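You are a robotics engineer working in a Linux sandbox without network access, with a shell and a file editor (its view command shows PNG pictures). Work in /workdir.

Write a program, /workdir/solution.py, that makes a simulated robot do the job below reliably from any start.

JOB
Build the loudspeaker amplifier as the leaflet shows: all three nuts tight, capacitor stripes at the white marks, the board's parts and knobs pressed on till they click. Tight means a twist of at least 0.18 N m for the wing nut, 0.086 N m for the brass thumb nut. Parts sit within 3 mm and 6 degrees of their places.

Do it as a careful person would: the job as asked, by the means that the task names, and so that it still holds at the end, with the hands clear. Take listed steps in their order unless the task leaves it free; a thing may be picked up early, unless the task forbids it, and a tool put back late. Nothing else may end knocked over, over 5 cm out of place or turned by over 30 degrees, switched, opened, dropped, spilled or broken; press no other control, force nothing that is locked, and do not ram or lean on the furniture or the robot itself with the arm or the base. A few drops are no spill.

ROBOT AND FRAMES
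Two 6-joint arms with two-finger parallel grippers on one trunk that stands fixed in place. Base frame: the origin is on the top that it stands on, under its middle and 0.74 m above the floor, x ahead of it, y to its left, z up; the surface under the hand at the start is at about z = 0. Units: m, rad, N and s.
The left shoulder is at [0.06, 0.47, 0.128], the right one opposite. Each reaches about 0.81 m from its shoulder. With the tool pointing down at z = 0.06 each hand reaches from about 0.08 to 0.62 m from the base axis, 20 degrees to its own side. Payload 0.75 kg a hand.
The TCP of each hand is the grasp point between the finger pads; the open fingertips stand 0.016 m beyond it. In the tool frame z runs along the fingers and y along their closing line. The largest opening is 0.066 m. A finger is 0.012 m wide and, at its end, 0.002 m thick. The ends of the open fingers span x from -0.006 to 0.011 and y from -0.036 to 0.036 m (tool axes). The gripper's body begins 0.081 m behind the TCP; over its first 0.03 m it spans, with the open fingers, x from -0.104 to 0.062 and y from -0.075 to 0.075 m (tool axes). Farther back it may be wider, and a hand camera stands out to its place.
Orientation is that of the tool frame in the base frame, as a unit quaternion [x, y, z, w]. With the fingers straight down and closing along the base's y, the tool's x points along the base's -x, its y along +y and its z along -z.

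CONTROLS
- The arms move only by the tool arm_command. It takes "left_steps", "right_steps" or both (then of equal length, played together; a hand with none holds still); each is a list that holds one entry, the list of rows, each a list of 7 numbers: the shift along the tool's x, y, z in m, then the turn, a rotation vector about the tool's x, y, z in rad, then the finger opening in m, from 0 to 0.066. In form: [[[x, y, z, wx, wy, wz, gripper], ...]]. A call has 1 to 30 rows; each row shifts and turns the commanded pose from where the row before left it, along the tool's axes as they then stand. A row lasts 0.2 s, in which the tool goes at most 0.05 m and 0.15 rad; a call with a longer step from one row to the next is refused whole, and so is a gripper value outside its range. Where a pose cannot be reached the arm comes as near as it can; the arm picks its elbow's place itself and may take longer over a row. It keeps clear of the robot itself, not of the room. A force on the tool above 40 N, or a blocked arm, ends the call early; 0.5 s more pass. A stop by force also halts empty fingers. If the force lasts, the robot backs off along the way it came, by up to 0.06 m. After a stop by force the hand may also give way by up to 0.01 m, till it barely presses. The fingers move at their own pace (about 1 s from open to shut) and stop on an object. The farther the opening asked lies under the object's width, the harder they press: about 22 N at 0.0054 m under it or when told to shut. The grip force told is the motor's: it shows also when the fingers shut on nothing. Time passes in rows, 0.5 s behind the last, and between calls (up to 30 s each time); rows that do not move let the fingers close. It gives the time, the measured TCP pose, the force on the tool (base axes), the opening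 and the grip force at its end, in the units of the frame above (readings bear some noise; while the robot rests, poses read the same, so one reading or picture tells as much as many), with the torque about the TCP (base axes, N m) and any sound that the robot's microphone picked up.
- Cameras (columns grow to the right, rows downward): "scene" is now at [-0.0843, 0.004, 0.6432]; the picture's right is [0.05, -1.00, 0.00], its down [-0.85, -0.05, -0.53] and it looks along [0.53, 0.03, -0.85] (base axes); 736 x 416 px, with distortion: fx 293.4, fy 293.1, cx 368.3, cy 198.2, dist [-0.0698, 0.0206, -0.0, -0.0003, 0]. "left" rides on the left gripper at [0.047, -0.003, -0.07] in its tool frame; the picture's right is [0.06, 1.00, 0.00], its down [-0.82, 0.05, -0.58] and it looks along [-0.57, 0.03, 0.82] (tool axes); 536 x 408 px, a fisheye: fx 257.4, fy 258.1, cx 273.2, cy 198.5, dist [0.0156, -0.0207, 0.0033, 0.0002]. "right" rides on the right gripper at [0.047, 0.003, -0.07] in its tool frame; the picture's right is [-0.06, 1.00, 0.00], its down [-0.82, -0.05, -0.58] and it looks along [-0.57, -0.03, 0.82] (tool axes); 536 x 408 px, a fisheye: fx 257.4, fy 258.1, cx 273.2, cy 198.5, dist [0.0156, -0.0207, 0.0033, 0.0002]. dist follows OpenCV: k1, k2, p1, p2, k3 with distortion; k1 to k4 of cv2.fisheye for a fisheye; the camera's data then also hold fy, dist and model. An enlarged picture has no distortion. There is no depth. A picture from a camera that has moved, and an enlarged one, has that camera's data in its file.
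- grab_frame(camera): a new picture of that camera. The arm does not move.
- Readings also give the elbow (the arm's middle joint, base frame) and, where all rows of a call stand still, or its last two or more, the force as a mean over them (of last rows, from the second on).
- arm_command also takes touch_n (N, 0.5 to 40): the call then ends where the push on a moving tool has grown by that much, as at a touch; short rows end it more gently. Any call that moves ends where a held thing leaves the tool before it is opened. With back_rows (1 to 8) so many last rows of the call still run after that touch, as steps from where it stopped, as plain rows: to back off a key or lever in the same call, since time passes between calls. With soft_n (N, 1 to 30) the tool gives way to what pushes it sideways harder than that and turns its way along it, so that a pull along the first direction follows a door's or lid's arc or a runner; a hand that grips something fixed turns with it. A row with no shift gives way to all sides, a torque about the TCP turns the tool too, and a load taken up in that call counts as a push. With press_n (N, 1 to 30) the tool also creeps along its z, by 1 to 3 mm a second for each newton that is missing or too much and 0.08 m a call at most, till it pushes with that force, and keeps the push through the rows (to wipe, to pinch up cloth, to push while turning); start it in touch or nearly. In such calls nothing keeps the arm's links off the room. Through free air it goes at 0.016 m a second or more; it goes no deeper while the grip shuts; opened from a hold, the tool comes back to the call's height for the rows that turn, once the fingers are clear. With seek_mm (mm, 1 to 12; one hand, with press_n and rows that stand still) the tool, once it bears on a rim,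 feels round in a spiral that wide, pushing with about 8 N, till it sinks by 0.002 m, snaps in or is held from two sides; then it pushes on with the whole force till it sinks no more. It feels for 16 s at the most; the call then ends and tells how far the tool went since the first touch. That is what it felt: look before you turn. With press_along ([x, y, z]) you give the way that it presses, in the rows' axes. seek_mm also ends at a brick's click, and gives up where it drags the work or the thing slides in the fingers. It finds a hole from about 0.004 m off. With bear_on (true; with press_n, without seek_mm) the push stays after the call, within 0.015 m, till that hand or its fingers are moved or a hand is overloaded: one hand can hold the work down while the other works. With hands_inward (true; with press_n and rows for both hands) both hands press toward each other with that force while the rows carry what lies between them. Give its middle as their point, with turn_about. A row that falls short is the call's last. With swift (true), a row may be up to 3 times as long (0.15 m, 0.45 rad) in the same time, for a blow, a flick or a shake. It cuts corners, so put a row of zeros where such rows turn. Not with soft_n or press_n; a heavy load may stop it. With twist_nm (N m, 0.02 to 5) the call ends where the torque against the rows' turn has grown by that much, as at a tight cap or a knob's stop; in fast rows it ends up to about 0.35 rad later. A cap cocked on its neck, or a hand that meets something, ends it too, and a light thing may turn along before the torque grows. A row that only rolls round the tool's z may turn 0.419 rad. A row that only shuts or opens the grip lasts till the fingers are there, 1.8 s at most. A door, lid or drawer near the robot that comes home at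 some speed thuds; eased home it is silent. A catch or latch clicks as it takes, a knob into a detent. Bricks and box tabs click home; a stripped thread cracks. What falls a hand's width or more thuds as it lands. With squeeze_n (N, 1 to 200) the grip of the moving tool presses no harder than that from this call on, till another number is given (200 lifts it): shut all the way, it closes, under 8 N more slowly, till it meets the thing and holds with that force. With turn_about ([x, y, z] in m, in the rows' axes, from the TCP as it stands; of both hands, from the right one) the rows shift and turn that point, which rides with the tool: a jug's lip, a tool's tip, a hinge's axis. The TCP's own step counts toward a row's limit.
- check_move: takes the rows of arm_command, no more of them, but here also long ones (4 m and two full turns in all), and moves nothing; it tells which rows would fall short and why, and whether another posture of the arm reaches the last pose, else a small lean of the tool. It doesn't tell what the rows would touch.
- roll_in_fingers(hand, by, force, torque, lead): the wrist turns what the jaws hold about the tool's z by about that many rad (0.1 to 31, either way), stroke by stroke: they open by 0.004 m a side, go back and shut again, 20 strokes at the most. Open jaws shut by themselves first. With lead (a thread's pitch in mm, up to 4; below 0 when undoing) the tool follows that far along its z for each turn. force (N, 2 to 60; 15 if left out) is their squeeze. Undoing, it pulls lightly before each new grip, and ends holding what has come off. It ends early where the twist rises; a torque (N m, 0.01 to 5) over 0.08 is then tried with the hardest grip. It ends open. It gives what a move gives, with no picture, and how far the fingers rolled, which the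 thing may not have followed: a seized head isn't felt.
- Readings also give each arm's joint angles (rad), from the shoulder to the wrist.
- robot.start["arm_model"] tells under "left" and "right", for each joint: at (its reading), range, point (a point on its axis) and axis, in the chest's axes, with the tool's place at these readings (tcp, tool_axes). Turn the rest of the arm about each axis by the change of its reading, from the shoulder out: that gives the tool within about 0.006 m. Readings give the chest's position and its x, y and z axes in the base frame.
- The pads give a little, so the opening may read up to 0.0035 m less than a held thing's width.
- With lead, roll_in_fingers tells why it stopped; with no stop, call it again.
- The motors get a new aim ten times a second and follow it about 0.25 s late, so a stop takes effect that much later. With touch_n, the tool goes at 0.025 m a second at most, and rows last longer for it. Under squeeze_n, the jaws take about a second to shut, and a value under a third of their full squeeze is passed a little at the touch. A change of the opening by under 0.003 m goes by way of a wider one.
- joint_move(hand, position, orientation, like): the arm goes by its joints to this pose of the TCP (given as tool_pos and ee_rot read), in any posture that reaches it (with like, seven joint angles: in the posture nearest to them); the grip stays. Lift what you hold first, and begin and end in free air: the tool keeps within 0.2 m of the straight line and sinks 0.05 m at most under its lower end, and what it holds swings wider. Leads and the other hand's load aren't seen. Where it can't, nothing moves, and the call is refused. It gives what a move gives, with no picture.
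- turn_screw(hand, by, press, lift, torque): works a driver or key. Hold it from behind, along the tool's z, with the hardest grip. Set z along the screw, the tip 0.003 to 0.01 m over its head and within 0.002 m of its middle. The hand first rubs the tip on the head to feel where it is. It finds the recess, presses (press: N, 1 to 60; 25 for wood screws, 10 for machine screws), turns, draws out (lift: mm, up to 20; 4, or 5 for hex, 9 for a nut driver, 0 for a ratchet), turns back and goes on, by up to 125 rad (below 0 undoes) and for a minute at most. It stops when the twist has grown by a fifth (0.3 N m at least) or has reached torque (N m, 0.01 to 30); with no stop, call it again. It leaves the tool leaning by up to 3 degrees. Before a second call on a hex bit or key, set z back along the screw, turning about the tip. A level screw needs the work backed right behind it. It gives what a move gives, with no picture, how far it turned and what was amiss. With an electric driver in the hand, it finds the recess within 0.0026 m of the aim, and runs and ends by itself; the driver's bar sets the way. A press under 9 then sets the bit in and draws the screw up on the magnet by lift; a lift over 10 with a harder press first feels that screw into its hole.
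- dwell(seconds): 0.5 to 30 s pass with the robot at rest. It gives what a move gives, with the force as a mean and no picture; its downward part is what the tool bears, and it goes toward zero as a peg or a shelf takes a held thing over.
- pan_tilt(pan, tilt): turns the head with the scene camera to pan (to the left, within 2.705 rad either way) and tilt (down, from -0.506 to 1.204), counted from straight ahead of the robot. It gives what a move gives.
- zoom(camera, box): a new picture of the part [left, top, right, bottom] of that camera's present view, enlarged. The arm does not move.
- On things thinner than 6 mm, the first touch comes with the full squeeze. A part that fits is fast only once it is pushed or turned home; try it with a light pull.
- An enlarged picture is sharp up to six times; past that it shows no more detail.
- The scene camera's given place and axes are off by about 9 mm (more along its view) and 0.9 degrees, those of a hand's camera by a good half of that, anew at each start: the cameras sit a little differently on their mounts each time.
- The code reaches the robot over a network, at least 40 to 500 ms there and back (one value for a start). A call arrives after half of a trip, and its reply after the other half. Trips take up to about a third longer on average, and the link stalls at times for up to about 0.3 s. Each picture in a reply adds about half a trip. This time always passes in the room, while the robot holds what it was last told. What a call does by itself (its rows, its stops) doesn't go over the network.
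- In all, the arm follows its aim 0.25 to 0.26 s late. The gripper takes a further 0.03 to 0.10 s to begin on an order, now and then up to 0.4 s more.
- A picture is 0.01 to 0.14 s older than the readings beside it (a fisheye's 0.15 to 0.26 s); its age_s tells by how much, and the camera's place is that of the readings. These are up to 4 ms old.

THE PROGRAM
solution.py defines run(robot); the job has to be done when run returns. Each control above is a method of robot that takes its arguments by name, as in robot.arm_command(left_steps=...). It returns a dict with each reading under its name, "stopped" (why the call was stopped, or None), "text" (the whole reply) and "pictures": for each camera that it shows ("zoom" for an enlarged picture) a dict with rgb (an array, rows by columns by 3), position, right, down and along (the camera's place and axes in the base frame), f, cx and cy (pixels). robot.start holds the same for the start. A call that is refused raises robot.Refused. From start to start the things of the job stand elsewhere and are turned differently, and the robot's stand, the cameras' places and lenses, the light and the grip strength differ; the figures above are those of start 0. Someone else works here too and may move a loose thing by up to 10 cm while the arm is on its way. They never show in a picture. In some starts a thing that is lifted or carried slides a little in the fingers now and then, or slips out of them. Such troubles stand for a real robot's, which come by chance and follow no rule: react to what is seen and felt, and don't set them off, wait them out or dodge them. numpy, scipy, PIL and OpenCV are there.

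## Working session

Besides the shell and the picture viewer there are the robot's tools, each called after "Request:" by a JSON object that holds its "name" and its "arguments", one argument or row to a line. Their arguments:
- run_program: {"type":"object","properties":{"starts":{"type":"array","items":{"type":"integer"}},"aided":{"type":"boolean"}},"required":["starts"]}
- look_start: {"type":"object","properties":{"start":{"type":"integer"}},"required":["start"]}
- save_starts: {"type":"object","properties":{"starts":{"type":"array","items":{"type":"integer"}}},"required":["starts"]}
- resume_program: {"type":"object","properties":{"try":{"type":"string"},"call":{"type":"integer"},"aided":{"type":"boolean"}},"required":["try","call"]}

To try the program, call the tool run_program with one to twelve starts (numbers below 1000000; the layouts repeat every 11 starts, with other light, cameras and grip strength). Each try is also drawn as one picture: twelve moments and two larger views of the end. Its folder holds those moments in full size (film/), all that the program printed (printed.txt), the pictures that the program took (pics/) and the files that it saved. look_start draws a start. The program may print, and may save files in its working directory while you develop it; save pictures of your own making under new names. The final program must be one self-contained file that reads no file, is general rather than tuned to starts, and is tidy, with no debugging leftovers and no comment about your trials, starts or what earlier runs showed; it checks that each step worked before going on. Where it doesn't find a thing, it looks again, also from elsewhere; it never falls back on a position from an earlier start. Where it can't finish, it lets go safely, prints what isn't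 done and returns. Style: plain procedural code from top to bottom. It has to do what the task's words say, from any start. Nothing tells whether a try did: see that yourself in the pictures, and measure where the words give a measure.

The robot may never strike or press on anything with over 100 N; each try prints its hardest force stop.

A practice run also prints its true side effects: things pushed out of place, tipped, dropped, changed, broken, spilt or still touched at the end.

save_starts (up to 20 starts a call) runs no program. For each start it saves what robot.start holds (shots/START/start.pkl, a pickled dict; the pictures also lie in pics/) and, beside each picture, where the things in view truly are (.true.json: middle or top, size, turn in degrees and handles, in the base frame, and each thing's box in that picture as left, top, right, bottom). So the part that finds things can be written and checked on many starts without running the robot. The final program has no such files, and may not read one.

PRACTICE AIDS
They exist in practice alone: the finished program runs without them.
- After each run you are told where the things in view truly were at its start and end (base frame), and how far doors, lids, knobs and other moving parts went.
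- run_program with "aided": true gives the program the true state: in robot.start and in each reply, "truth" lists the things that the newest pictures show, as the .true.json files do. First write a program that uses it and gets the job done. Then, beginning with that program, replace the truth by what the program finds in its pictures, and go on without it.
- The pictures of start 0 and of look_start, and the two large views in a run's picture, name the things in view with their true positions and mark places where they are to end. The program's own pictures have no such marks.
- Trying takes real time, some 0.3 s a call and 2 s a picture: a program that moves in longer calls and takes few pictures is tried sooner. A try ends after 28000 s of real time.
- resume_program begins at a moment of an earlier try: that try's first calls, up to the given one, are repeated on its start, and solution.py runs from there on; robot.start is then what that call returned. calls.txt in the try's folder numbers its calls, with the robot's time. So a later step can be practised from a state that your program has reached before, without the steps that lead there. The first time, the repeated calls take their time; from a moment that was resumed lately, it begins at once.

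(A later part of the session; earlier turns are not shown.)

```bash
cd /workdir; cat src/f_arms.py src/g_clearance.py
```

```text
# ---------------------------------------------------------------- the arms

SHOULDERS = {'left': np.array([0.06, 0.47, 0.128]), 'right': np.array([0.06, -0.47, 0.128])}
JOINTS_LOW = np.array([-2.6, -1.1, 0.44, -2.0, 0.3, -2.88])
JOINTS_HIGH = np.array([2.6, 1.17, 2.9, 2.0, 2.14, 2.88])
WIDEST = 0.066
ARMS = {}


def turned(axis, angle):
    c, s, zero = np.cos(angle), np.sin(angle), 0 * angle
    rows = [[c, zero, s], [zero, zero + 1, zero], [-s, zero, c]] if axis == 'y' else [[c, -s, zero], [s, c, zero], [zero, zero, zero + 1]]
    return np.moveaxis(np.array(rows), (0, 1), (-2, -1))


def links(hand, joints):
    """The ideal arm's tool pose, and the places of its upper arm's corner, its elbow and its wrist."""
    q = np.moveaxis(joints, -1, 0)
    upper = turned('z', q[0]) @ turned('y', q[1])
    fore = upper @ turned('y', q[2])
    corner = SHOULDERS[hand] + 0.3 * upper[..., 2]
    elbow = corner + 0.0595 * upper[..., 0]
    wrist = elbow + 0.3 * fore[..., 2]
    pose = np.zeros(joints.shape[:-1] + (4, 4))
    pose[..., :3, :3] = fore @ turned('z', q[3]) @ turned('y', q[4]) @ turned('z', q[5])
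    pose[..., :3, 3], pose[..., 3, 3] = wrist + 0.2 * pose[..., :3, 2], 1
    return pose, corner, elbow, wrist


def ideal_joints(hand, pose):
    """The ideal arm's joint angles for a tool pose; out of reach, those of the arm stretched towards it."""
    x, y, z = np.moveaxis(pose[..., :3, 3] - 0.2 * pose[..., :3, 2] - SHOULDERS[hand], -1, 0)
    upper, kink = np.hypot(0.0595, 0.3), np.arctan2(0.0595, 0.3)
    bend = np.arccos(np.clip((x * x + y * y + z * z - upper ** 2 - 0.09) / (0.6 * upper), -1, 1))
    waist = np.arctan2(y, x)
    shoulder = np.arctan2(np.hypot(x, y), z) - np.arctan2(0.3 * np.sin(bend), upper + 0.3 * np.cos(bend)) - kink
    rest = np.swapaxes(turned('z', waist) @ turned('y', shoulder + bend + kink), -1, -2) @ pose[..., :3, :3]
    return np.stack([waist, shoulder, bend + kink, np.arctan2(rest[..., 1, 2], rest[..., 0, 2]),
                     np.arccos(np.clip(rest[..., 2, 2], -1, 1)), np.arctan2(rest[..., 2, 1], -rest[..., 2, 0])], -1)


def tool_pose(hand, joints=None):
    """Where the fingers truly are at these joint readings (or at the latest ones)."""
    arm = ARMS[hand]
    return arm['base'] @ links(hand, (arm['joints'] if joints is None else joints) + arm['offsets'])[0] @ arm['tool']


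def joints_for(hand, pose):
    arm = ARMS[hand]
    return ideal_joints(hand, inv(arm['base']) @ pose @ inv(arm['tool'])) - arm['offsets']


def within_limits(hand, joints):
    true = joints + ARMS[hand]['offsets']
    return ((true > JOINTS_LOW) & (true < JOINTS_HIGH)).all(-1)


def read_pose(reply, hand):
    return frame(Rotation.from_quat(reply[hand + '_ee_rot']).as_matrix(), reply[hand + '_tool_pos'])


def take_readings(reply):
    for hand, arm in ARMS.items():
        if hand + '_tool_pos' in reply:
            arm.update(joints=ideal_joints(hand, read_pose(reply, hand)), width=reply[hand + '_width'])


def call(control, **arguments):
    reply = getattr(WORLD['robot'], control)(**arguments)
    take_readings(reply)
    note_call(control, arguments, reply)  # DBG
    return reply


def aim_for(hand, joints, way):
    """The pose to command so that joints which sag and drag, having last moved this way, end at these readings."""
    reach = 0.3 * np.sin(joints[1]) + 0.06 * np.cos(joints[1]) + 0.3 * np.sin(joints[1] + joints[2]) - 0.4
    sag = np.array([0, -6 - 60 * reach, 1 + 35 * reach, 0, -2, 0])
    drag = np.array([2.5, 11 + 20 * reach, 7, 2.8, 3.2, 3.2])
    return links(hand, joints + (sag + way * drag) / 1000)[0]


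def row_between(start, end, opening):
    step = inv(start) @ end
    return [*map(float, step[:3, 3]), *map(float, rotation_vector(step)), float(opening)]


def send(hand, rows, **options):
    """Runs rows on one arm, and keeps track of the pose that it is told to hold."""
    arm = ARMS[hand]
    reply = call('arm_command', **{hand + '_steps': [rows]}, **options)
    for row in rows:
        arm['aim'] = arm['aim'] @ frame(rotation(row[3:6]), row[:3])
    if reply['stopped'] or 'press_n' in options:
        arm.update(aim=links(hand, arm['joints'])[0], way=np.zeros(6), loaded=True)
    return reply


def follow(hand, path, rest=0, bearing=False):
    """Moves through joint readings, a row for each, and then rests so many rows. With bearing, it may end against something."""
    arm = ARMS[hand]
    for first in range(0, len(path), 26):
        part = np.vstack([arm['joints'], path[first:first + 26]])
        if not arm['loaded']:
            arm['aim'] = aim_for(hand, part[0], arm['way'])
        aim, rows, arm['loaded'] = arm['aim'], [], bearing
        for index in range(1, len(part)):
            change = part[min(index + 2, len(part) - 1)] - part[max(index - 3, 0)]
            arm['way'] = np.sign(change) * (abs(change) > 0.0005)
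            goal = aim_for(hand, part[index], arm['way'])
            rows.append(row_between(aim, goal, arm['opening']))
            aim = goal
        rows += [row_between(aim, aim, arm['opening'])] * (rest if first + 26 >= len(path) else 0)
        stopped = send(hand, split_rows(rows))['stopped']
        if stopped:
            raise RuntimeError(stopped)


def split_rows(rows):
    """Halves the rows that are longer than a row may be."""
    short = []
    for *step, opening in rows:
        parts = 2 if norm(step[:3]) > 0.049 or norm(step[3:]) > 0.148 else 1
        short += [[value / parts for value in step] + [opening]] * parts
    return short[:30]


def glide(hand, goal, speed=0.05, rest=0, bearing=False):
    """Moves the tool along a straight line."""
    start = tool_pose(hand)
    twist = twist_between(start, goal)
    count = int(max(norm(twist[:3]) / (0.2 * speed), norm(twist[3:]) / 0.1)) + 1
    poses = np.array([nudged(start, twist * (index + 1) / count) for index in range(count)])
    follow(hand, joints_for(hand, poses), rest, bearing)


def by_wrist(hand, joints, point, miss):
    """The readings at which the wrist alone has moved a point of the tool by a miss (x, y and turn about the vertical)."""
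    poses = tool_pose(hand, joints + 1e-4 * np.eye(7, 6)[3:])
    slopes = [np.r_[(moved(pose, point) - moved(poses[3], point))[:2], twist_between(poses[3], pose)[5]] for pose in poses[:3]]
    return joints + np.r_[0, 0, 0, 1e-4 * np.linalg.lstsq(np.transpose(slopes), miss, rcond=0.02)[0]]


def miss_of(pose, goal, point):
    return np.r_[moved(goal, point) - moved(pose, point), twist_between(pose, goal)[5]]


def lower_onto(hand, goal, point, heights, tolerance):
    """Comes down on a pose from these heights, so that a point of the tool (in its frame) ends on its place.

    The large joints stick when they turn back, so they only go down, and the wrist makes up for the miss sideways.
    """
    arm = ARMS[hand]
    glide(hand, raised(goal, heights[0]), 0.025)
    glide(hand, raised(goal, heights[1]), 0.012)
    for index, height in enumerate([*heights[2:], 0, 0, 0, 0]):
        miss = miss_of(tool_pose(hand), goal, point)
        note('lower', -miss * 1000)  # DBG
        drop = min(miss[2] + height, 0) * (miss[2] + height < -1.2 * MM)
        if index >= len(heights) - 1 and not drop and norm(miss[:2]) < tolerance and abs(miss[3]) < 0.012:
            break
        joints = joints_for(hand, raised(tool_pose(hand), drop))
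        joints = by_wrist(hand, joints, point, miss[[0, 1, 3]])
        follow(hand, np.linspace(arm['joints'], joints, int(-drop / (2 * MM)) + 2)[1:])


def roll(hand, angle, count, **options):
    """Turns the hand about its own axis in so many rows; with no angle, it stands still."""
    return send(hand, [[0.0] * 5 + [float(angle / count), float(ARMS[hand]['opening'])]] * count, **options)


def press(hand, force, count, **options):
    """Pushes straight down with a force (N) for so many rows."""
    return roll(hand, 0, count, press_n=force, press_along=[-float(value) for value in tool_pose(hand)[2, :3]], **options)


def ease(hand):
    """Takes the load off a hand that bears on something."""
    ARMS[hand]['way'] = np.zeros(6)
    follow(hand, [ARMS[hand]['joints']], bearing=True)


def set_grip(hand, opening):
    ARMS[hand]['opening'] = min(opening, WIDEST)
    return roll(hand, 0, 2)


def raised(pose, height):
    return shift(z=height) @ pose


# ---------------------------------------------------------------- keeping clear

def body_balls():
    """Balls (x, y, z, radius in the tool frame) round the gripper's body, with a margin."""
    balls = [(x, y, -93, 20) for x in (-17, 17) for y in np.linspace(-63, 63, 7)]
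    balls += [(x, y, z, 19) for x, z in ((-103, -115), (-85, -122), (-68, -132), (-45, -125)) for y in (-12, 12)]
    return np.array(balls + [(51, 0, -89, 17), (-12, 0, -125, 36), (0, 0, -165, 34), (0, 0, -200, 36)]) * MM


def finger_balls():
    """Balls that fill one finger, with y counted from its tip's inner face."""
    balls = []
    for z in (15.3, 12.5, 9, 4.5, -1.5, -9, -18, -30):
        inner, outer = 0.1 * (16 - z), 1.4 + 0.45 * (16 - z)
        low, high, radius = -1.9 - 0.365 * (16 - z), 8.05 + 0.195 * (16 - z), (outer - inner) / 2
        count = int((high - low - 2 * radius) / (radius + 2)) + 2
        balls += [(x, inner + radius, z, radius) for x in np.linspace(low + radius, high - radius, count)]
    return np.array(balls + [(x, 20, z, 14) for x in (-16, 0, 16) for z in (-50, -68)]) * MM


BODY_BALLS, FINGER_BALLS = body_balls(), finger_balls()
FAR = 0.033


def hand_balls(opening, held=None):
    fingers = FINGER_BALLS + [0, opening / 2, 0, 0]
    balls = [BODY_BALLS, fingers, fingers * [1, -1, 1, 1]]
    if held:
        shape = SHAPES[held['kind']]
        points = moved(held['grip'], shape['point'][::len(shape['point']) // 50])
        balls.append(np.c_[points, np.zeros(len(points))])
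    return np.vstack(balls)


def bulk(thing):
    """Solids, in the base frame, that enclose a loose thing."""
    kind, pose = thing['kind'], thing['pose']
    solids = [solid for solid in SOLIDS[kind] if solid[1][:, 2].max() > 0.005 or solid[1][:, 2].min() < 0]
    if kind != 'board':
        low, high = SHAPES[kind]['low'] / MM, SHAPES[kind]['high'] / MM
        upright_round = (PARTS[kind][2] == 0 or kind == 'capacitor') and abs(pose[2, 2]) > 0.99
        solids = [box('side', 0, 0, *(high - low)[:2], low[2], high[2], high[1] * upright_round)]
    return [(paint, moved(pose, corners), radius) for paint, corners, radius in solids]


def room(but=None, margin=2.5 * MM):
    """All that a hand could hit, grown by a margin; fingertips may graze the surfaces that things rest on."""
    solids = [box('side', 300, 0, 2000, 2000, -100, 0)] + WORLD['obstacles']
    solids += [(paint, moved(WORLD[kind], corners), radius) for kind in FIXTURES[1:] for paint, corners, radius in SOLIDS[kind]]
    solids += [solid for thing in WORLD['things'] if thing is not but and thing['pose'] is not None for solid in bulk(thing)]
    shape = shape_of(solids, None)
    offset = shape['offset'] + margin
    offset[:, 1] -= margin + 1.3 * MM
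    return dict(shape, offset=offset, radius=np.where(shape['radius'] > 0, shape['radius'] + margin, 10.0))


def gaps(hand, joints, balls, space):
    """For each posture and each ball of the hand and the arm: its centre and its distance from the nearest solid, up to FAR."""
    arm = ARMS[hand]
    pose, corner, elbow, wrist = links(hand, joints + arm['offsets'])
    pose = arm['base'] @ pose @ arm['tool']
    limbs = [SHOULDERS[hand] + (corner - SHOULDERS[hand]) * share for share in (0.6, 0.8, 1)]
    limbs += [elbow + (wrist - elbow) * share for share in np.linspace(0, 0.85, 6)]
    centres = np.concatenate([balls[:, :3] @ np.swapaxes(pose[:, :3, :3], 1, 2) + pose[:, None, :3, 3],
                              moved(arm['base'], np.stack(limbs, 1))], 1).astype(np.float32)
    radii = np.r_[balls[:, 3], np.full(len(limbs), 0.042)]
    reach = np.tile(radii.astype(np.float32), len(joints)) + FAR
    order = np.argsort(centres[..., 2].ravel() - reach)
    (x, y, z), reach = centres.reshape(-1, 3)[order].T.copy(), reach[order]
    bottom, distance = z - reach, reach.copy()
    for normal, offset, middle, radius, corners in zip(*(space[key] for key in ('normal', 'offset', 'middle', 'radius', 'corners'))):
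        low, high = corners.min(0), corners.max(0)
        end = np.searchsorted(bottom, np.float32(high[2]))
        use = np.nonzero((abs(x[:end] - np.float32(low[0] + high[0]) / 2) < reach[:end] + np.float32(high[0] - low[0]) / 2)
                         & (abs(y[:end] - np.float32(low[1] + high[1]) / 2) < reach[:end] + np.float32(high[1] - low[1]) / 2))[0]
        away = (normal @ [x[use], y[use], z[use]] - offset[:, None]).max(0)
        distance[use] = np.minimum(distance[use], np.maximum(away, np.hypot(x[use] - middle[0], y[use] - middle[1]) - radius))
    distance[order] = distance.copy()
    return centres, distance.reshape(len(joints), -1) - radii


def sweep(hand, corners, pace=0.033):
    """Joint readings along straight lines between postures, so close that the tool moves at most pace at a time."""
    path = []
    for start, end in zip(corners, corners[1:]):
        poses = links(hand, np.linspace(start, end, 9))[0]
        travel = norm(np.diff(poses[:, :3, 3], axis=0), axis=1).max()
        turn = norm(np.diff(poses[:, :3, :3], axis=0), axis=(1, 2)).max() / np.sqrt(2)
        path += list(np.linspace(start, end, int(8 * max(travel, turn * 0.27) / pace) + 2)[1:])


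def route(hand, goal):
    """Postures by way of which the arm gets to the goal with room to spare, or None."""
    arm = ARMS[hand]
    start, space = arm['joints'], room(arm['held'], 0.0)
    balls = hand_balls(max(arm['opening'], arm['width']), arm['held'])
    lifts = [np.array([0, shoulder, elbow, 0, 0, 0]) for shoulder, elbow in
             ((0, 0), (-0.05, 0), (0, -0.15), (-0.12, 0), (0.1, -0.4), (-0.22, 0), (0.25, -0.7), (-0.35, 0), (-0.4, 0.3))]
    ways = [[start, goal]] + [[start, start + lifts[a], goal + lifts[b], goal]
                              for a, b in sorted(np.ndindex(len(lifts), len(lifts)), key=sum)[1:]]
    rest = joints_for(hand, rest_pose(hand))
    ways += [[start, start + lifts[a], rest, goal + lifts[b], goal] for a in (3, 4) for b in (3, 4)]
    best, best_slack = None, -0.012
    for way in ways:
        if not all(ARMS[hand]['offsets'][2] + corner[2] > 0.3 for corner in way[1:]):
            continue
        centres, gap = gaps(hand, np.vstack([start, sweep(hand, way, 0.016)]), balls, space)
        needed = np.minimum(*(gap[end] - 0.002 + 0.3 * norm(centres - centres[end], axis=2) for end in (0, -1)))
        slack = (gap - np.minimum(needed, 0.02)).min()
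        if slack > best_slack:
            best, best_slack = way, slack
        if slack >= 0:
            break
    note('route', hand, best and len(best), round(best_slack * 1000, 1))  # DBG
    return best


def rest_pose(hand):
    side = np.sign(SHOULDERS[hand][1])
    return shift(0.28, 0.43 * side, 0.31) @ about_y(np.pi)


def travel(hand, pose, rest=1):
    """Takes the tool through free air to a pose; the other arm makes way first."""
    for other in ARMS:
        if other != hand and norm(tool_pose(other)[:3, 3] - rest_pose(other)[:3, 3]) > 0.03:
            drive(other, rest_pose(other), 0)
    drive(hand, pose, rest)


def drive(hand, pose, rest):
    way = route(hand, joints_for(hand, pose))
    if way is None:
        raise RuntimeError('there is no clear way for the arm')
    follow(hand, sweep(hand, way), rest)
```

```bash
cd /workdir; cat src/h_sight.py src/i_plan.py
```

```text
# ---------------------------------------------------------------- taking pictures

def camera_pose(data):
    left, _, right = np.linalg.svd(np.array([data['right'], data['down'], data['along']]).T)
    return frame(left @ right, data['position'])


def enlarged(camera, left, top, width, height):
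    data = call('zoom', camera=camera, box=[float(value) for value in (left, top, left + width, top + height)])['pictures']['zoom']
    return dict(rgb=data['rgb'], f=data['f'], centre=np.array([data['cx'], data['cy']]), pose=camera_pose(data))


def scene_picture(points):
    """A sharp picture from the head of the part of the bench that holds these points, pieced from enlargements."""
    lens = WORLD['scene lens']
    seen = moved(inv(camera_pose(lens)), points)
    matrix = np.array([[lens['f'], 0, lens['cx']], [0, lens['fy'], lens['cy']], [0, 0, 1]])
    spots = cv2.projectPoints(seen, np.zeros(3), np.zeros(3), matrix, np.array(lens['dist'], float))[0][:, 0]
    whole = np.array(lens['rgb'].shape[1::-1])
    size = whole * max(1 / 6, lens['f'] / 1750)
    low, high = np.clip(spots.min(0), 0, whole - size), np.clip(spots.max(0) - size, 0, whole - size)
    starts = [np.linspace(a, max(a, b), int(np.ceil(max(b - a, 0) / (0.96 * side))) + 1) for a, b, side in zip(low, high, size)]
    tiles = [enlarged('scene', left, top, *size) for top in starts[1] for left in starts[0]]
    f = min(tile['f'] for tile in tiles)
    centre = f * np.max([tile['centre'] / tile['f'] for tile in tiles], 0)
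    width, height = (centre + f * np.max([(whole - tile['centre']) / tile['f'] for tile in tiles], 0)).astype(int)
    rgb = np.full((height, width, 3), (150, 120, 90), np.uint8)
    for tile in tiles:
        scale = f / tile['f']
        cv2.warpAffine(tile['rgb'], np.c_[scale * np.eye(2), centre - scale * tile['centre']], (int(width), int(height)),
                       rgb, cv2.INTER_LINEAR, cv2.BORDER_TRANSPARENT)
    return dict(rgb=rgb, f=f, centre=centre, pose=WORLD['scene fix'] @ tiles[0]['pose'], gain=WORLD['scene gain'])


def hand_picture(hand, points=None, margin=12):
    """A picture from a hand's camera, enlarged to these points (or a wide one)."""
    arm = ARMS[hand]
    lens = arm['lens']
    low, high = lens['cx'] - np.array([170, 170 + lens['cx'] - lens['cy']]), np.array([lens['cx'] + 170, lens['cy'] + 150])
    if points is not None:
        seen = moved(inv(tool_pose(hand) @ arm['mount']), points)
        spots = [lens['cx'], lens['cy']] + unit(seen[:, :2]) * lens['f'] * np.arctan2(norm(seen[:, :2], axis=1), seen[:, 2])[:, None]
        low, high = np.clip(spots.min(0) - margin, [60, 0], [400, 300]), np.clip(spots.max(0) + margin, [130, 70], [476, 380])
    side = np.clip((high - low).max(), 90, 360)
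    picture = enlarged(hand, *np.clip((low + high - side) / 2, [40, 0], [496 - side, 408 - side]), side, side)
    arm['joints'] = ideal_joints(hand, picture['pose'] @ inv(arm['told mount']))
    picture.update(pose=tool_pose(hand) @ arm['mount'], gain=arm['gain'])
    note_picture(hand, picture)  # DBG
    return picture


def corners_of(shape, pose, margin=0.0):
    return moved(pose, np.where(np.indices((2, 2, 2)).reshape(3, -1).T, shape['low'] - margin, shape['high'] + margin))


def fingers_of(hand):
    return shape_of(finger_solids(max(ARMS[hand]['width'], 0.0)), 0.5, -20), tool_pose(hand)


def held_by(hand):
    held = ARMS[hand]['held']
    return [(SHAPES[held['kind']], tool_pose(hand) @ held['grip'])] if held else []


def spread_about(point, pose, shifts, turns, axes=np.eye(3)):
    """A belief about a pose whose spreads hold at a point away from its origin."""
    lever = np.eye(6)
    lever[:3, 3:] = np.cross(np.eye(3), point - pose[:3, 3]).T
    return lever.T @ spread(shifts, turns, axes) @ lever


# ---------------------------------------------------------------- getting to know the arms

def wake(robot):
    WORLD.update(robot=robot, things=[], obstacles=[])
    for hand in SHOULDERS:
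        lens = robot.start['pictures'][hand]
        mount = inv(read_pose(robot.start, hand)) @ camera_pose(lens)
        ARMS[hand] = {'lens': lens, 'told mount': mount, 'mount': mount, 'gain': np.full(3, 1 / 255, np.float32),
                      'base': np.eye(4), 'offsets': np.zeros(6), 'tool': np.eye(4), 'way': np.zeros(6),
                      'aim': np.eye(4), 'loaded': False, 'opening': WIDEST, 'held': None, 'views': []}
    take_readings(robot.start)


def find_mount(hand):
    """Finds how the hand's camera sits, from the fingers that it sees."""
    arm = ARMS[hand]
    belief, worst = spread(4, 0.35), 1.0
    for opening, spans in ((WIDEST, (40, 30, 20, 10, 5, 3, 2)), (0.03, (8, 5, 3, 2))):
        set_grip(hand, opening)
        shape, pose = fingers_of(hand)
        picture = hand_picture(hand, moved(pose, [(0, y, z) for y in (-0.04, 0.04) for z in (0.016, -0.015)]))
        picture['pose'] = arm['mount']
        found = fit(picture, shape, np.eye(4), belief, spans=spans)
        arm['mount'] = inv(found['pose']) @ arm['mount']
        belief, worst = belief + found['weight'] / 4, min(worst, found['score'])
    note('mount', hand, round(worst, 2), (twist_between(arm['told mount'], arm['mount']) * 1000).round(1))  # DBG
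    set_grip(hand, WIDEST)
    return worst > 0.45


def view_poses(hand, count, dice):
    """Varied poses, well clear of everything, from which the hand's camera sees the chassis."""
    poses = []
    for _ in range(600):
        target = moved(WORLD['chassis'], [dice.uniform(-0.11, 0.11), dice.uniform(-0.05, 0.05), 0])
        outward = np.arctan2(*(target - SHOULDERS[hand])[1::-1])
        pose = (about_z(outward) @ frame(rotation([dice.uniform(-0.6, 0.6), dice.uniform(-0.75, 0.25), 0]))
                @ about_z(dice.uniform(-2.7, 2.7)) @ about_y(np.pi))
        camera = pose @ ARMS[hand]['mount']
        poses.append(shift(*target - camera[:3, 3] - camera[:3, 2] * dice.uniform(0.16, 0.27)) @ pose)
    poses = np.array(poses)
    joints = joints_for(hand, poses)
    sight = (poses @ ARMS[hand]['mount'])[:, 2, 2]
    good = within_limits(hand, joints) & (abs(joints[:, 3]) < 1.2) & (joints[:, 2] > 0.55) & (sight < -0.55)
    good[good] = gaps(hand, joints[good], hand_balls(WIDEST), room())[1].min(1) > 0.03
    chosen = [np.argmax(good)]
    while len(chosen) < min(count, good.sum()):
        apart = norm((joints[:, None] - joints[chosen]) * [2, 2, 1.5, 1.2, 1.2, 0.4], axis=2).min(1)
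        chosen.append(np.argmax(apart * good))
    return poses[sorted(chosen, key=lambda index: joints[index, 5])]


def bench_view(hand, unsure):
    """Finds the tool's true pose from the chassis, the trays and the mat in a wide picture, and keeps it."""
    arm, chassis = ARMS[hand], WORLD['chassis']
    picture, loose = hand_picture(hand), things_in_place()
    shape, _ = fingers_of(hand)
    spot, paint, _ = faces(picture, SHAPES['chassis'], chassis, [fingers_of(hand)])
    columns, rows = spot[paint == PAINT['grey']].astype(int).T
    if len(rows) < 15:
        return
    picture['gain'] = white_balance(picture['rgb'][rows, columns])
    starts = [picture['pose']]
    if unsure:
        poses = search(picture, SHAPES['chassis'], [chassis @ about_z(a) for a in np.linspace(-0.09, 0.09, 7)], 0.04,
                       [fingers_of(hand)] + loose, 50)
        starts += [chassis @ inv(pose) @ picture['pose'] for pose in poses[:2]]
    best = dict(score=0.5)
    for camera in starts:
        for spans in ((16, 12, 9, 7, 5), (4, 3, 2)):
            found = fit(dict(picture, pose=camera), WORLD['bench'], np.eye(4), spread_about(chassis[:3, 3], np.eye(4), 15, 3),
                        loose + [(shape, camera @ inv(arm['mount']))], spans)
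            camera = inv(found['pose']) @ camera
        if found['score'] > best['score'] and found['count'] > 60:
            best = dict(found, pose=camera @ inv(arm['mount']), joints=arm['joints'], gain=picture['gain'])
    if 'joints' in best:
        floor = inv(spread_about(best['pose'][:3, 3], np.eye(4), 0.5, 0.08))
        arm['views'].append(dict(best, root=np.linalg.cholesky(inv(4 * inv(best['weight'] + np.eye(6)) + floor)).T))
        arm['gain'] = np.median([view['gain'] for view in arm['views']], 0)
    note('view', hand, round(best['score'], 2), 'joints' in best and (twist_between(tool_pose(hand), best['pose']) * 1000).round(1))  # DBG


def fit_arm(hand):
    """Sets the arm's errors (its joints' offsets, how it stands, how its fingers sit) to agree with the views."""
    arm = ARMS[hand]
    spreads = np.array([15, 10, 15, 30, 22, 40, 12, 12, 2, 3, 3, 0.1, 0.8, 0.6, 1.5, 3, 3, 2]) / 1000
    stand_point = shift(*SHOULDERS[hand])

    def misses(errors):
        scaled = errors * spreads
        arm.update(offsets=scaled[:6], base=nudged(stand_point, scaled[6:12]) @ inv(stand_point), tool=nudged(np.eye(4), scaled[12:]))
        each = [view['root'] @ twist_between(np.eye(4), view['pose'] @ inv(tool_pose(hand, view['joints']))) for view in arm['views']]
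        return np.concatenate([miss / (1 + (miss @ miss) / 30) ** 0.35 for miss in each] + [errors])

    arm['errors'] = least_squares(misses, arm.get('errors', np.zeros(18)), diff_step=None, max_nfev=15).x
    misses(arm['errors'])


def calibrate(hand):
    """Learns where the hand truly is for its readings, from views of the bench."""
    arm, dice = ARMS[hand], np.random.default_rng(0)
    for count in (9, 5, 5):
        for pose in view_poses(hand, count, dice):
            travel(hand, pose, rest=2)
            bench_view(hand, len(arm['views']) < 4)
            if arm['views']:
                fit_arm(hand)
        if len(arm['views']) >= 7:
            note('arm', hand, (arm['offsets'] * 1000).round(), arm['gain'] * 255)  # DBG
            return
    raise RuntimeError(f'the {hand} hand\'s camera does not find the chassis')


# ---------------------------------------------------------------- looking over the bench

def bench_picture():
    return scene_picture([(x, y, 0) for x in (-0.05, 0.3, 0.66) for y in (-0.42, 0.58)])


def survey():
    """Takes the arms out of the way and finds the fixtures and the parts from the head."""
    for hand, arm in ARMS.items():
        follow(hand, sweep(hand, [arm['joints'], joints_for(hand, rest_pose(hand))]), 2)
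    for pan, tilt in ((0.0, 1.0), (0.15, 0.9), (-0.1, 1.1)):
        call('pan_tilt', pan=pan, tilt=tilt)
        WORLD.update({'scene lens': call('grab_frame', camera='scene')['pictures']['scene'],
                      'scene fix': np.eye(4), 'scene gain': np.full(3, 1 / 255, np.float32)})
        picture = bench_picture()
        told = picture['pose']
        if find_fixtures(picture):
            WORLD.update({'scene fix': picture['pose'] @ inv(told), 'scene gain': picture['gain']})
            for kind, (count, _, _) in PARTS.items():
                poses = [one['pose'] for one in find_kind(picture, kind)] + [None] * count
                WORLD['things'] += [dict(kind=kind, pose=pose, done=False) for pose in poses[:count]]
            return
    raise RuntimeError('the chassis and the trays are not to be seen')


# ---------------------------------------------------------------- choosing a hand, a grip and a place

# In the leaflet's order: what carries the part, its seats there, and how far above a seat it meets its guide (mm).
STEPS = {
    'pad': ('chassis', [(*BOLT, PLATE)], 47),
    'transformer': ('chassis', [(*BOLT, 11)], 44),
    'disc': ('chassis', [(*BOLT, 41)], 14),
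    'wing nut': ('chassis', [(*BOLT, 44)], 11),
    'spacer': ('chassis', [(BOARD_MIDDLE + x, y, PLATE) for x, y in STUDS], 23),
    'board': ('chassis', [(BOARD_MIDDLE, 0, 22)], 11),
    'thumb nut': ('board', [(x, y, 0) for x, y in STUDS[:2]], 9),
    'capacitor': ('board', CAPACITOR_SEATS, 6),
    'sink': ('board', [SINK_SEAT], 6),
    'card': ('board', [CARD_SEAT], 6),
    'fuse': ('board', [FUSE_SEAT], 6),
    'red knob': ('board', KNOB_SEATS[:1], 8),
    'black knob': ('board', KNOB_SEATS[1:], 8),
}

# Where the pads hold a part, its widths for closing lines spaced evenly round it, and how low the fingertips may reach (mm).
GRIPS = {
    'pad': ((0, 0, 0), [56], -0.8),
    'transformer': ((0, 0, 14), [58.5], 2),
    'disc': ((0, 0, 0), [44], -0.8),
    'wing nut': ((0, 0, 6.7), [13, 32] * 2, 1.2),
    'spacer': ((0, 0, 6.5), [12], 1.2),
    'board': ((-2, 2, 9), [21.7, 15.5] * 2, 4),
    'thumb nut': ((0, 0, 8.5), [16], 2),
    'capacitor': ((0, 0, 17), [22] * 12, 2),
    'fuse': ((0, 0, 7), [4.7, 18.8] * 2, 1.2),
    'card': ((0, 0, 16), [5.6, 38] * 2, 2),
    'sink': ((0, 0, 17), [14, 36] * 2, 2),
    'red knob': ((0, 0, 8.5), [17.7], 2),
    'black knob': ((0, 0, 8.5), [17.7], 2),
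}
# For each nut: its thread's pitch (mm), the turn of a stroke (rad), and the twist (N m) to read when it is tight, friction included.
NUTS = {'wing nut': (1.0, np.pi, 0.34), 'thumb nut': (0.7, 4.2, 0.18)}
PAD_POINT = np.array([3, 0, 12]) * MM
HOVER = 0.03
PLAY = 0.009
MOVE_COST = 1.5


def carrier_pose(kind):
    if STEPS[kind][0] == 'chassis':
        return WORLD['chassis']
    return next(thing['pose'] for thing in WORLD['things'] if thing['kind'] == 'board')


def free_seats(kind):
    """The seats for this kind that are still empty, in the frame of what carries them."""
    taken = [thing['seat'] for thing in WORLD['things'] if thing['kind'] == kind and thing['done']]
    return [shift(*np.array(place) * MM) for place in STEPS[kind][1]
            if all(norm(seat[:2, 3] - np.array(place[:2]) * MM) > MM for seat in taken)]


def grasps(kind):
    """The ways to hold a part: the tool's poses in the part's frame, and the widths between the fingers."""
    point, widths, floor = GRIPS[kind]
    poses, spans = [], []
    for index, pitch in ((index, pitch) for index in range(len(widths)) for pitch in np.radians(np.arange(-180, 180, 5))):
        pose = about_y(np.pi + pitch) @ shift(*-PAD_POINT * [kind not in NUTS, 1, 1])
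        tips = moved(pose, [(-1.9 * MM, 0, 0.016), (8.05 * MM, 0, 0.016)]) / MM + [0, 0, point[2]]
        depth = max(widths[(index + len(widths) // 4) % len(widths)] / 2 - 0.8, 0)
        back = -np.sign(np.sin(pitch)) * min(0, depth - (-np.sign(np.sin(pitch)) * tips[:, 0]).max())
        up = max(0, floor - tips[:, 2].min()) - max(0, tips[:, 2].max() + 1 - SHAPES[kind]['high'][2] / MM) * (abs(pitch) > 1.6)
        poses.append(shift(*np.array(point) * MM) @ about_z(2 * np.pi * index / len(widths)) @ shift(back * MM, 0, up * MM) @ pose)
        spans.append(widths[index] * MM)
    return np.array(poses), np.array(spans)


def reach_costs(hand, poses, holds, rise=HOVER):
    """How awkward each grasp of a part in each pose is for an arm, the room left aside; infinite where it can't be done."""
    upright = np.einsum('pk,gkc->pgc', poses[:, 2, :3], holds[:, :3, :3])
    where = np.nonzero((abs(upright[..., 1]) < 0.3) & (upright[..., 2] < 0) & (upright[..., 0] > -0.86) & (upright[..., 0] < 0.72))
    tools = poses[where[0]] @ holds[where[1]]
    cost = 0.4 * upright[where][:, 0] ** 2 + 10 * upright[where][:, 1] ** 2
    for height in (0, rise):
        joints = joints_for(hand, raised(tools, height)) + ARMS[hand]['offsets']
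        spare = np.minimum(joints - JOINTS_LOW, JOINTS_HIGH - joints)
        cost += np.where(spare.min(1) > 0, 3 * (np.maximum(0.25 - spare, 0) ** 2).sum(1), np.inf)
    costs = np.full(upright.shape[:2], np.inf, np.float32)
    costs[where] = cost + 0.03 * joints[:, 3] ** 2 + 0.005 * joints[:, 5] ** 2
    return costs


def mind_room(hand, costs, poses, holds, openings, space):
    """Adds to the costs of grasps for lack of room."""
    for opening in set(openings):
        where = np.nonzero(np.isfinite(costs) & (openings == opening))
        if len(where[0]):
            balls = hand_balls(min(opening, WIDEST))
            gap = gaps(hand, joints_for(hand, poses[where[0]] @ holds[where[1]]), balls, space)[1]
            body = np.minimum(gap[:, :len(BODY_BALLS)].min(1), gap[:, len(balls):].min(1))
            beside = gap[:, :len(balls)][:, balls[:, 2] < 0.005].min(1)
            lack = np.maximum(1 - body / 0.012, 0) + 0.4 * np.maximum(1 - beside / 0.005, 0) + np.maximum(-gap.min(1) / (0.7 * MM), 0)
            costs[where] += np.where(gap.min(1) > -3 * MM, lack, np.inf)


def free_spots(size, space):
    """Level spots with room for a part of this size: some that both arms get near, and some that are wide open."""
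    spots = np.mgrid[0.06:0.52:0.015, -0.34:0.44:0.015, 0:1].reshape(3, -1).T
    spots = spots[in_work_area(spots)]
    spots[:, 2] = [level_at(spot) for spot in spots]
    clear = np.maximum((np.einsum('spc,nc->nsp', space['normal'][:, 2:], spots) - space['offset'][:, 2:]).max(2),
                       norm(spots[:, None, :2] - space['middle'][:, :2], axis=2) - space['radius'])
    clear = np.where(space['offset'][:, 1] > spots[:, 2:] + MM, clear, 1.0).min(1) - size
    strain = np.array([norm((spots - shoulder)[:, :2], axis=1) for shoulder in SHOULDERS.values()])
    merit = np.minimum(clear, 0.03) + 0.1 * np.minimum(norm(spots[:, :2], axis=1), 0.22)
    chosen = []
    for count, excess in ((10, strain.max(0) - 0.54), (13, abs(strain[0] - 0.4) - 0.05), (16, abs(strain[1] - 0.4) - 0.05)):
        for index in np.argsort(0.3 * np.maximum(excess, 0) - merit):
            if len(chosen) < count and clear[index] > 0.006 and all(norm(spots[index] - spot) > 0.045 for spot in chosen):
                if all(abs(level_at(spots[index] + polar(size + 0.004, way, 0)) - spots[index, 2]) < MM for way in range(0, 360, 45)):
                    chosen.append(spots[index])
    return chosen


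def resting_ways(kind):
    """The ways in which a part can be set down for a new grip; a round one lies with its y level."""
    ways = []
    for way in rest_poses(kind, 0.0):
        if way[2, 2] > 0.5:
            ways += [way @ spin for spin in spins(kind)]
        elif way[2, 2] > -0.5 and kind != 'wing nut':
            ways += [way @ about_z(roll) for roll in ((np.pi / 2, -np.pi / 2) if is_round(kind) else (0,))]
    return np.array(ways)


def is_round(kind):
    return len(set(GRIPS[kind][1])) == 1


def spins(kind):
    """The turns about its axis that leave a part looking the same."""
    count = PARTS[kind][2] or 24
    return [about_z(2 * np.pi * index / count) for index in range(count)]


def seat_costs(hand, kind, goals, holds, openings, space):
    """How awkward each grasp is for putting the part on each seat."""
    lean = np.arccos(np.clip(-holds[:, 2, 2], -1, 1))
    entry = STEPS[kind][2] * MM
    goals = raised(goals, entry / 2 if kind in NUTS else 0.002 if kind in ('pad', 'disc') else 0.0)
    costs = reach_costs(hand, goals, holds, entry + 0.02) + (25 * lean if kind in NUTS else 1.5 * lean ** 2).astype(np.float32)
    mind_room(hand, costs, goals, holds, openings, space)
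    return costs


def plan(thing, holder=None, direct=True):
    """The next move for a part: straight to a seat, or to a resting place from which it gets there in the fewest moves.

    For a part that a hand holds already, the move starts from that grip; without direct, it has to be set down first.
    """
    kind, space = thing['kind'], room(thing)
    pose = tool_pose(holder) @ thing['grip'] if holder else thing['pose']
    holds, widths = grasps(kind)
    lying = is_round(kind) and abs(pose[2, 2]) < 0.7
    rolled = about_z(np.arctan2(-thing['grip'][1, 0], thing['grip'][1, 1]) if holder and is_round(kind) else
                     np.arctan2(pose[2, 1], pose[2, 0]) if lying else 0.0)
    ends = [np.eye(4)] + [shift(z=0.012) @ about_y(np.pi)] * int(kind == 'spacer' and lying)
    starts, ways = np.array([pose @ rolled @ end @ spin for end in ends for spin in spins(kind)]), resting_ways(kind)
    if kind == 'capacitor' or holder:
        holds, starts, ways = rolled @ holds, starts @ inv(rolled), ways @ inv(rolled)
    if holder:
        holds, widths = np.vstack([holds, inv(thing['grip'])[None]]), np.r_[widths, thing['width']]
        taking = np.full((len(ARMS), 1, len(holds)), np.inf)
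        taking[list(ARMS).index(holder), 0, -1] = 0
    else:
        taking = np.array([reach_costs(hand, starts, holds) for hand in ARMS])
        for hand, costs in zip(ARMS, taking):
            mind_room(hand, costs, starts, holds, widths + PLAY, space)
    seats = [seat @ spin for seat in free_seats(kind) for spin in spins(kind)]
    goals = carrier_pose(kind) @ np.array(seats)
    seating = np.array([seat_costs(hand, kind, goals, holds, widths + 0.7 * PLAY, space) for hand in ARMS])
    if not direct:
        seating[..., -1] = np.inf
    spots = free_spots(SHAPES[kind]['size'], space) if (taking + seating.min(1)[:, None]).min() > MOVE_COST else []
    rests = np.array([shift(*spot) @ ways for spot in spots]).reshape(-1, 4, 4)
    resting = np.array([reach_costs(hand, rests, holds) for hand in ARMS])
    checked = np.zeros(len(rests), bool)
    while True:
        onward, ahead = seating.min(1), np.full(len(rests), np.inf, np.float32)
        for _ in range(3 if spots else 0):
            ahead = np.minimum(ahead, MOVE_COST + (resting + onward[:, None]).min((0, 2)))
            onward = np.minimum(onward, (resting + ahead[:, None]).min(1))
        total = taking + onward[:, None]
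        if np.isinf(total.min()):
            note('no plan', kind, pose[:3, 3].round(3), np.isfinite(taking).sum((1, 2)), np.isfinite(seating).sum((1, 2)), len(spots))  # DBG
            return dict(cost=np.inf)
        arm, start, hold = np.unravel_index(total.argmin(), total.shape)
        move = dict(thing=thing, hand=list(ARMS)[arm], cost=float(total.min()), width=widths[hold], start=starts[start], hold=holds[hold])
        if seating[arm, :, hold].min() <= onward[arm, hold]:
            return dict(move, seat=seats[seating[arm, :, hold].argmin()], goal=goals[seating[arm, :, hold].argmin()])
        rest = (resting[arm, :, hold] + ahead).argmin()
        if checked[rest]:
            return dict(move, seat=None, goal=rests[rest])
        there = slice(rest - rest % len(ways), rest - rest % len(ways) + len(ways))
        for hand, costs in zip(ARMS, resting):
            mind_room(hand, costs[there], rests[there], holds, widths + PLAY, space)
        checked[there] = True
```

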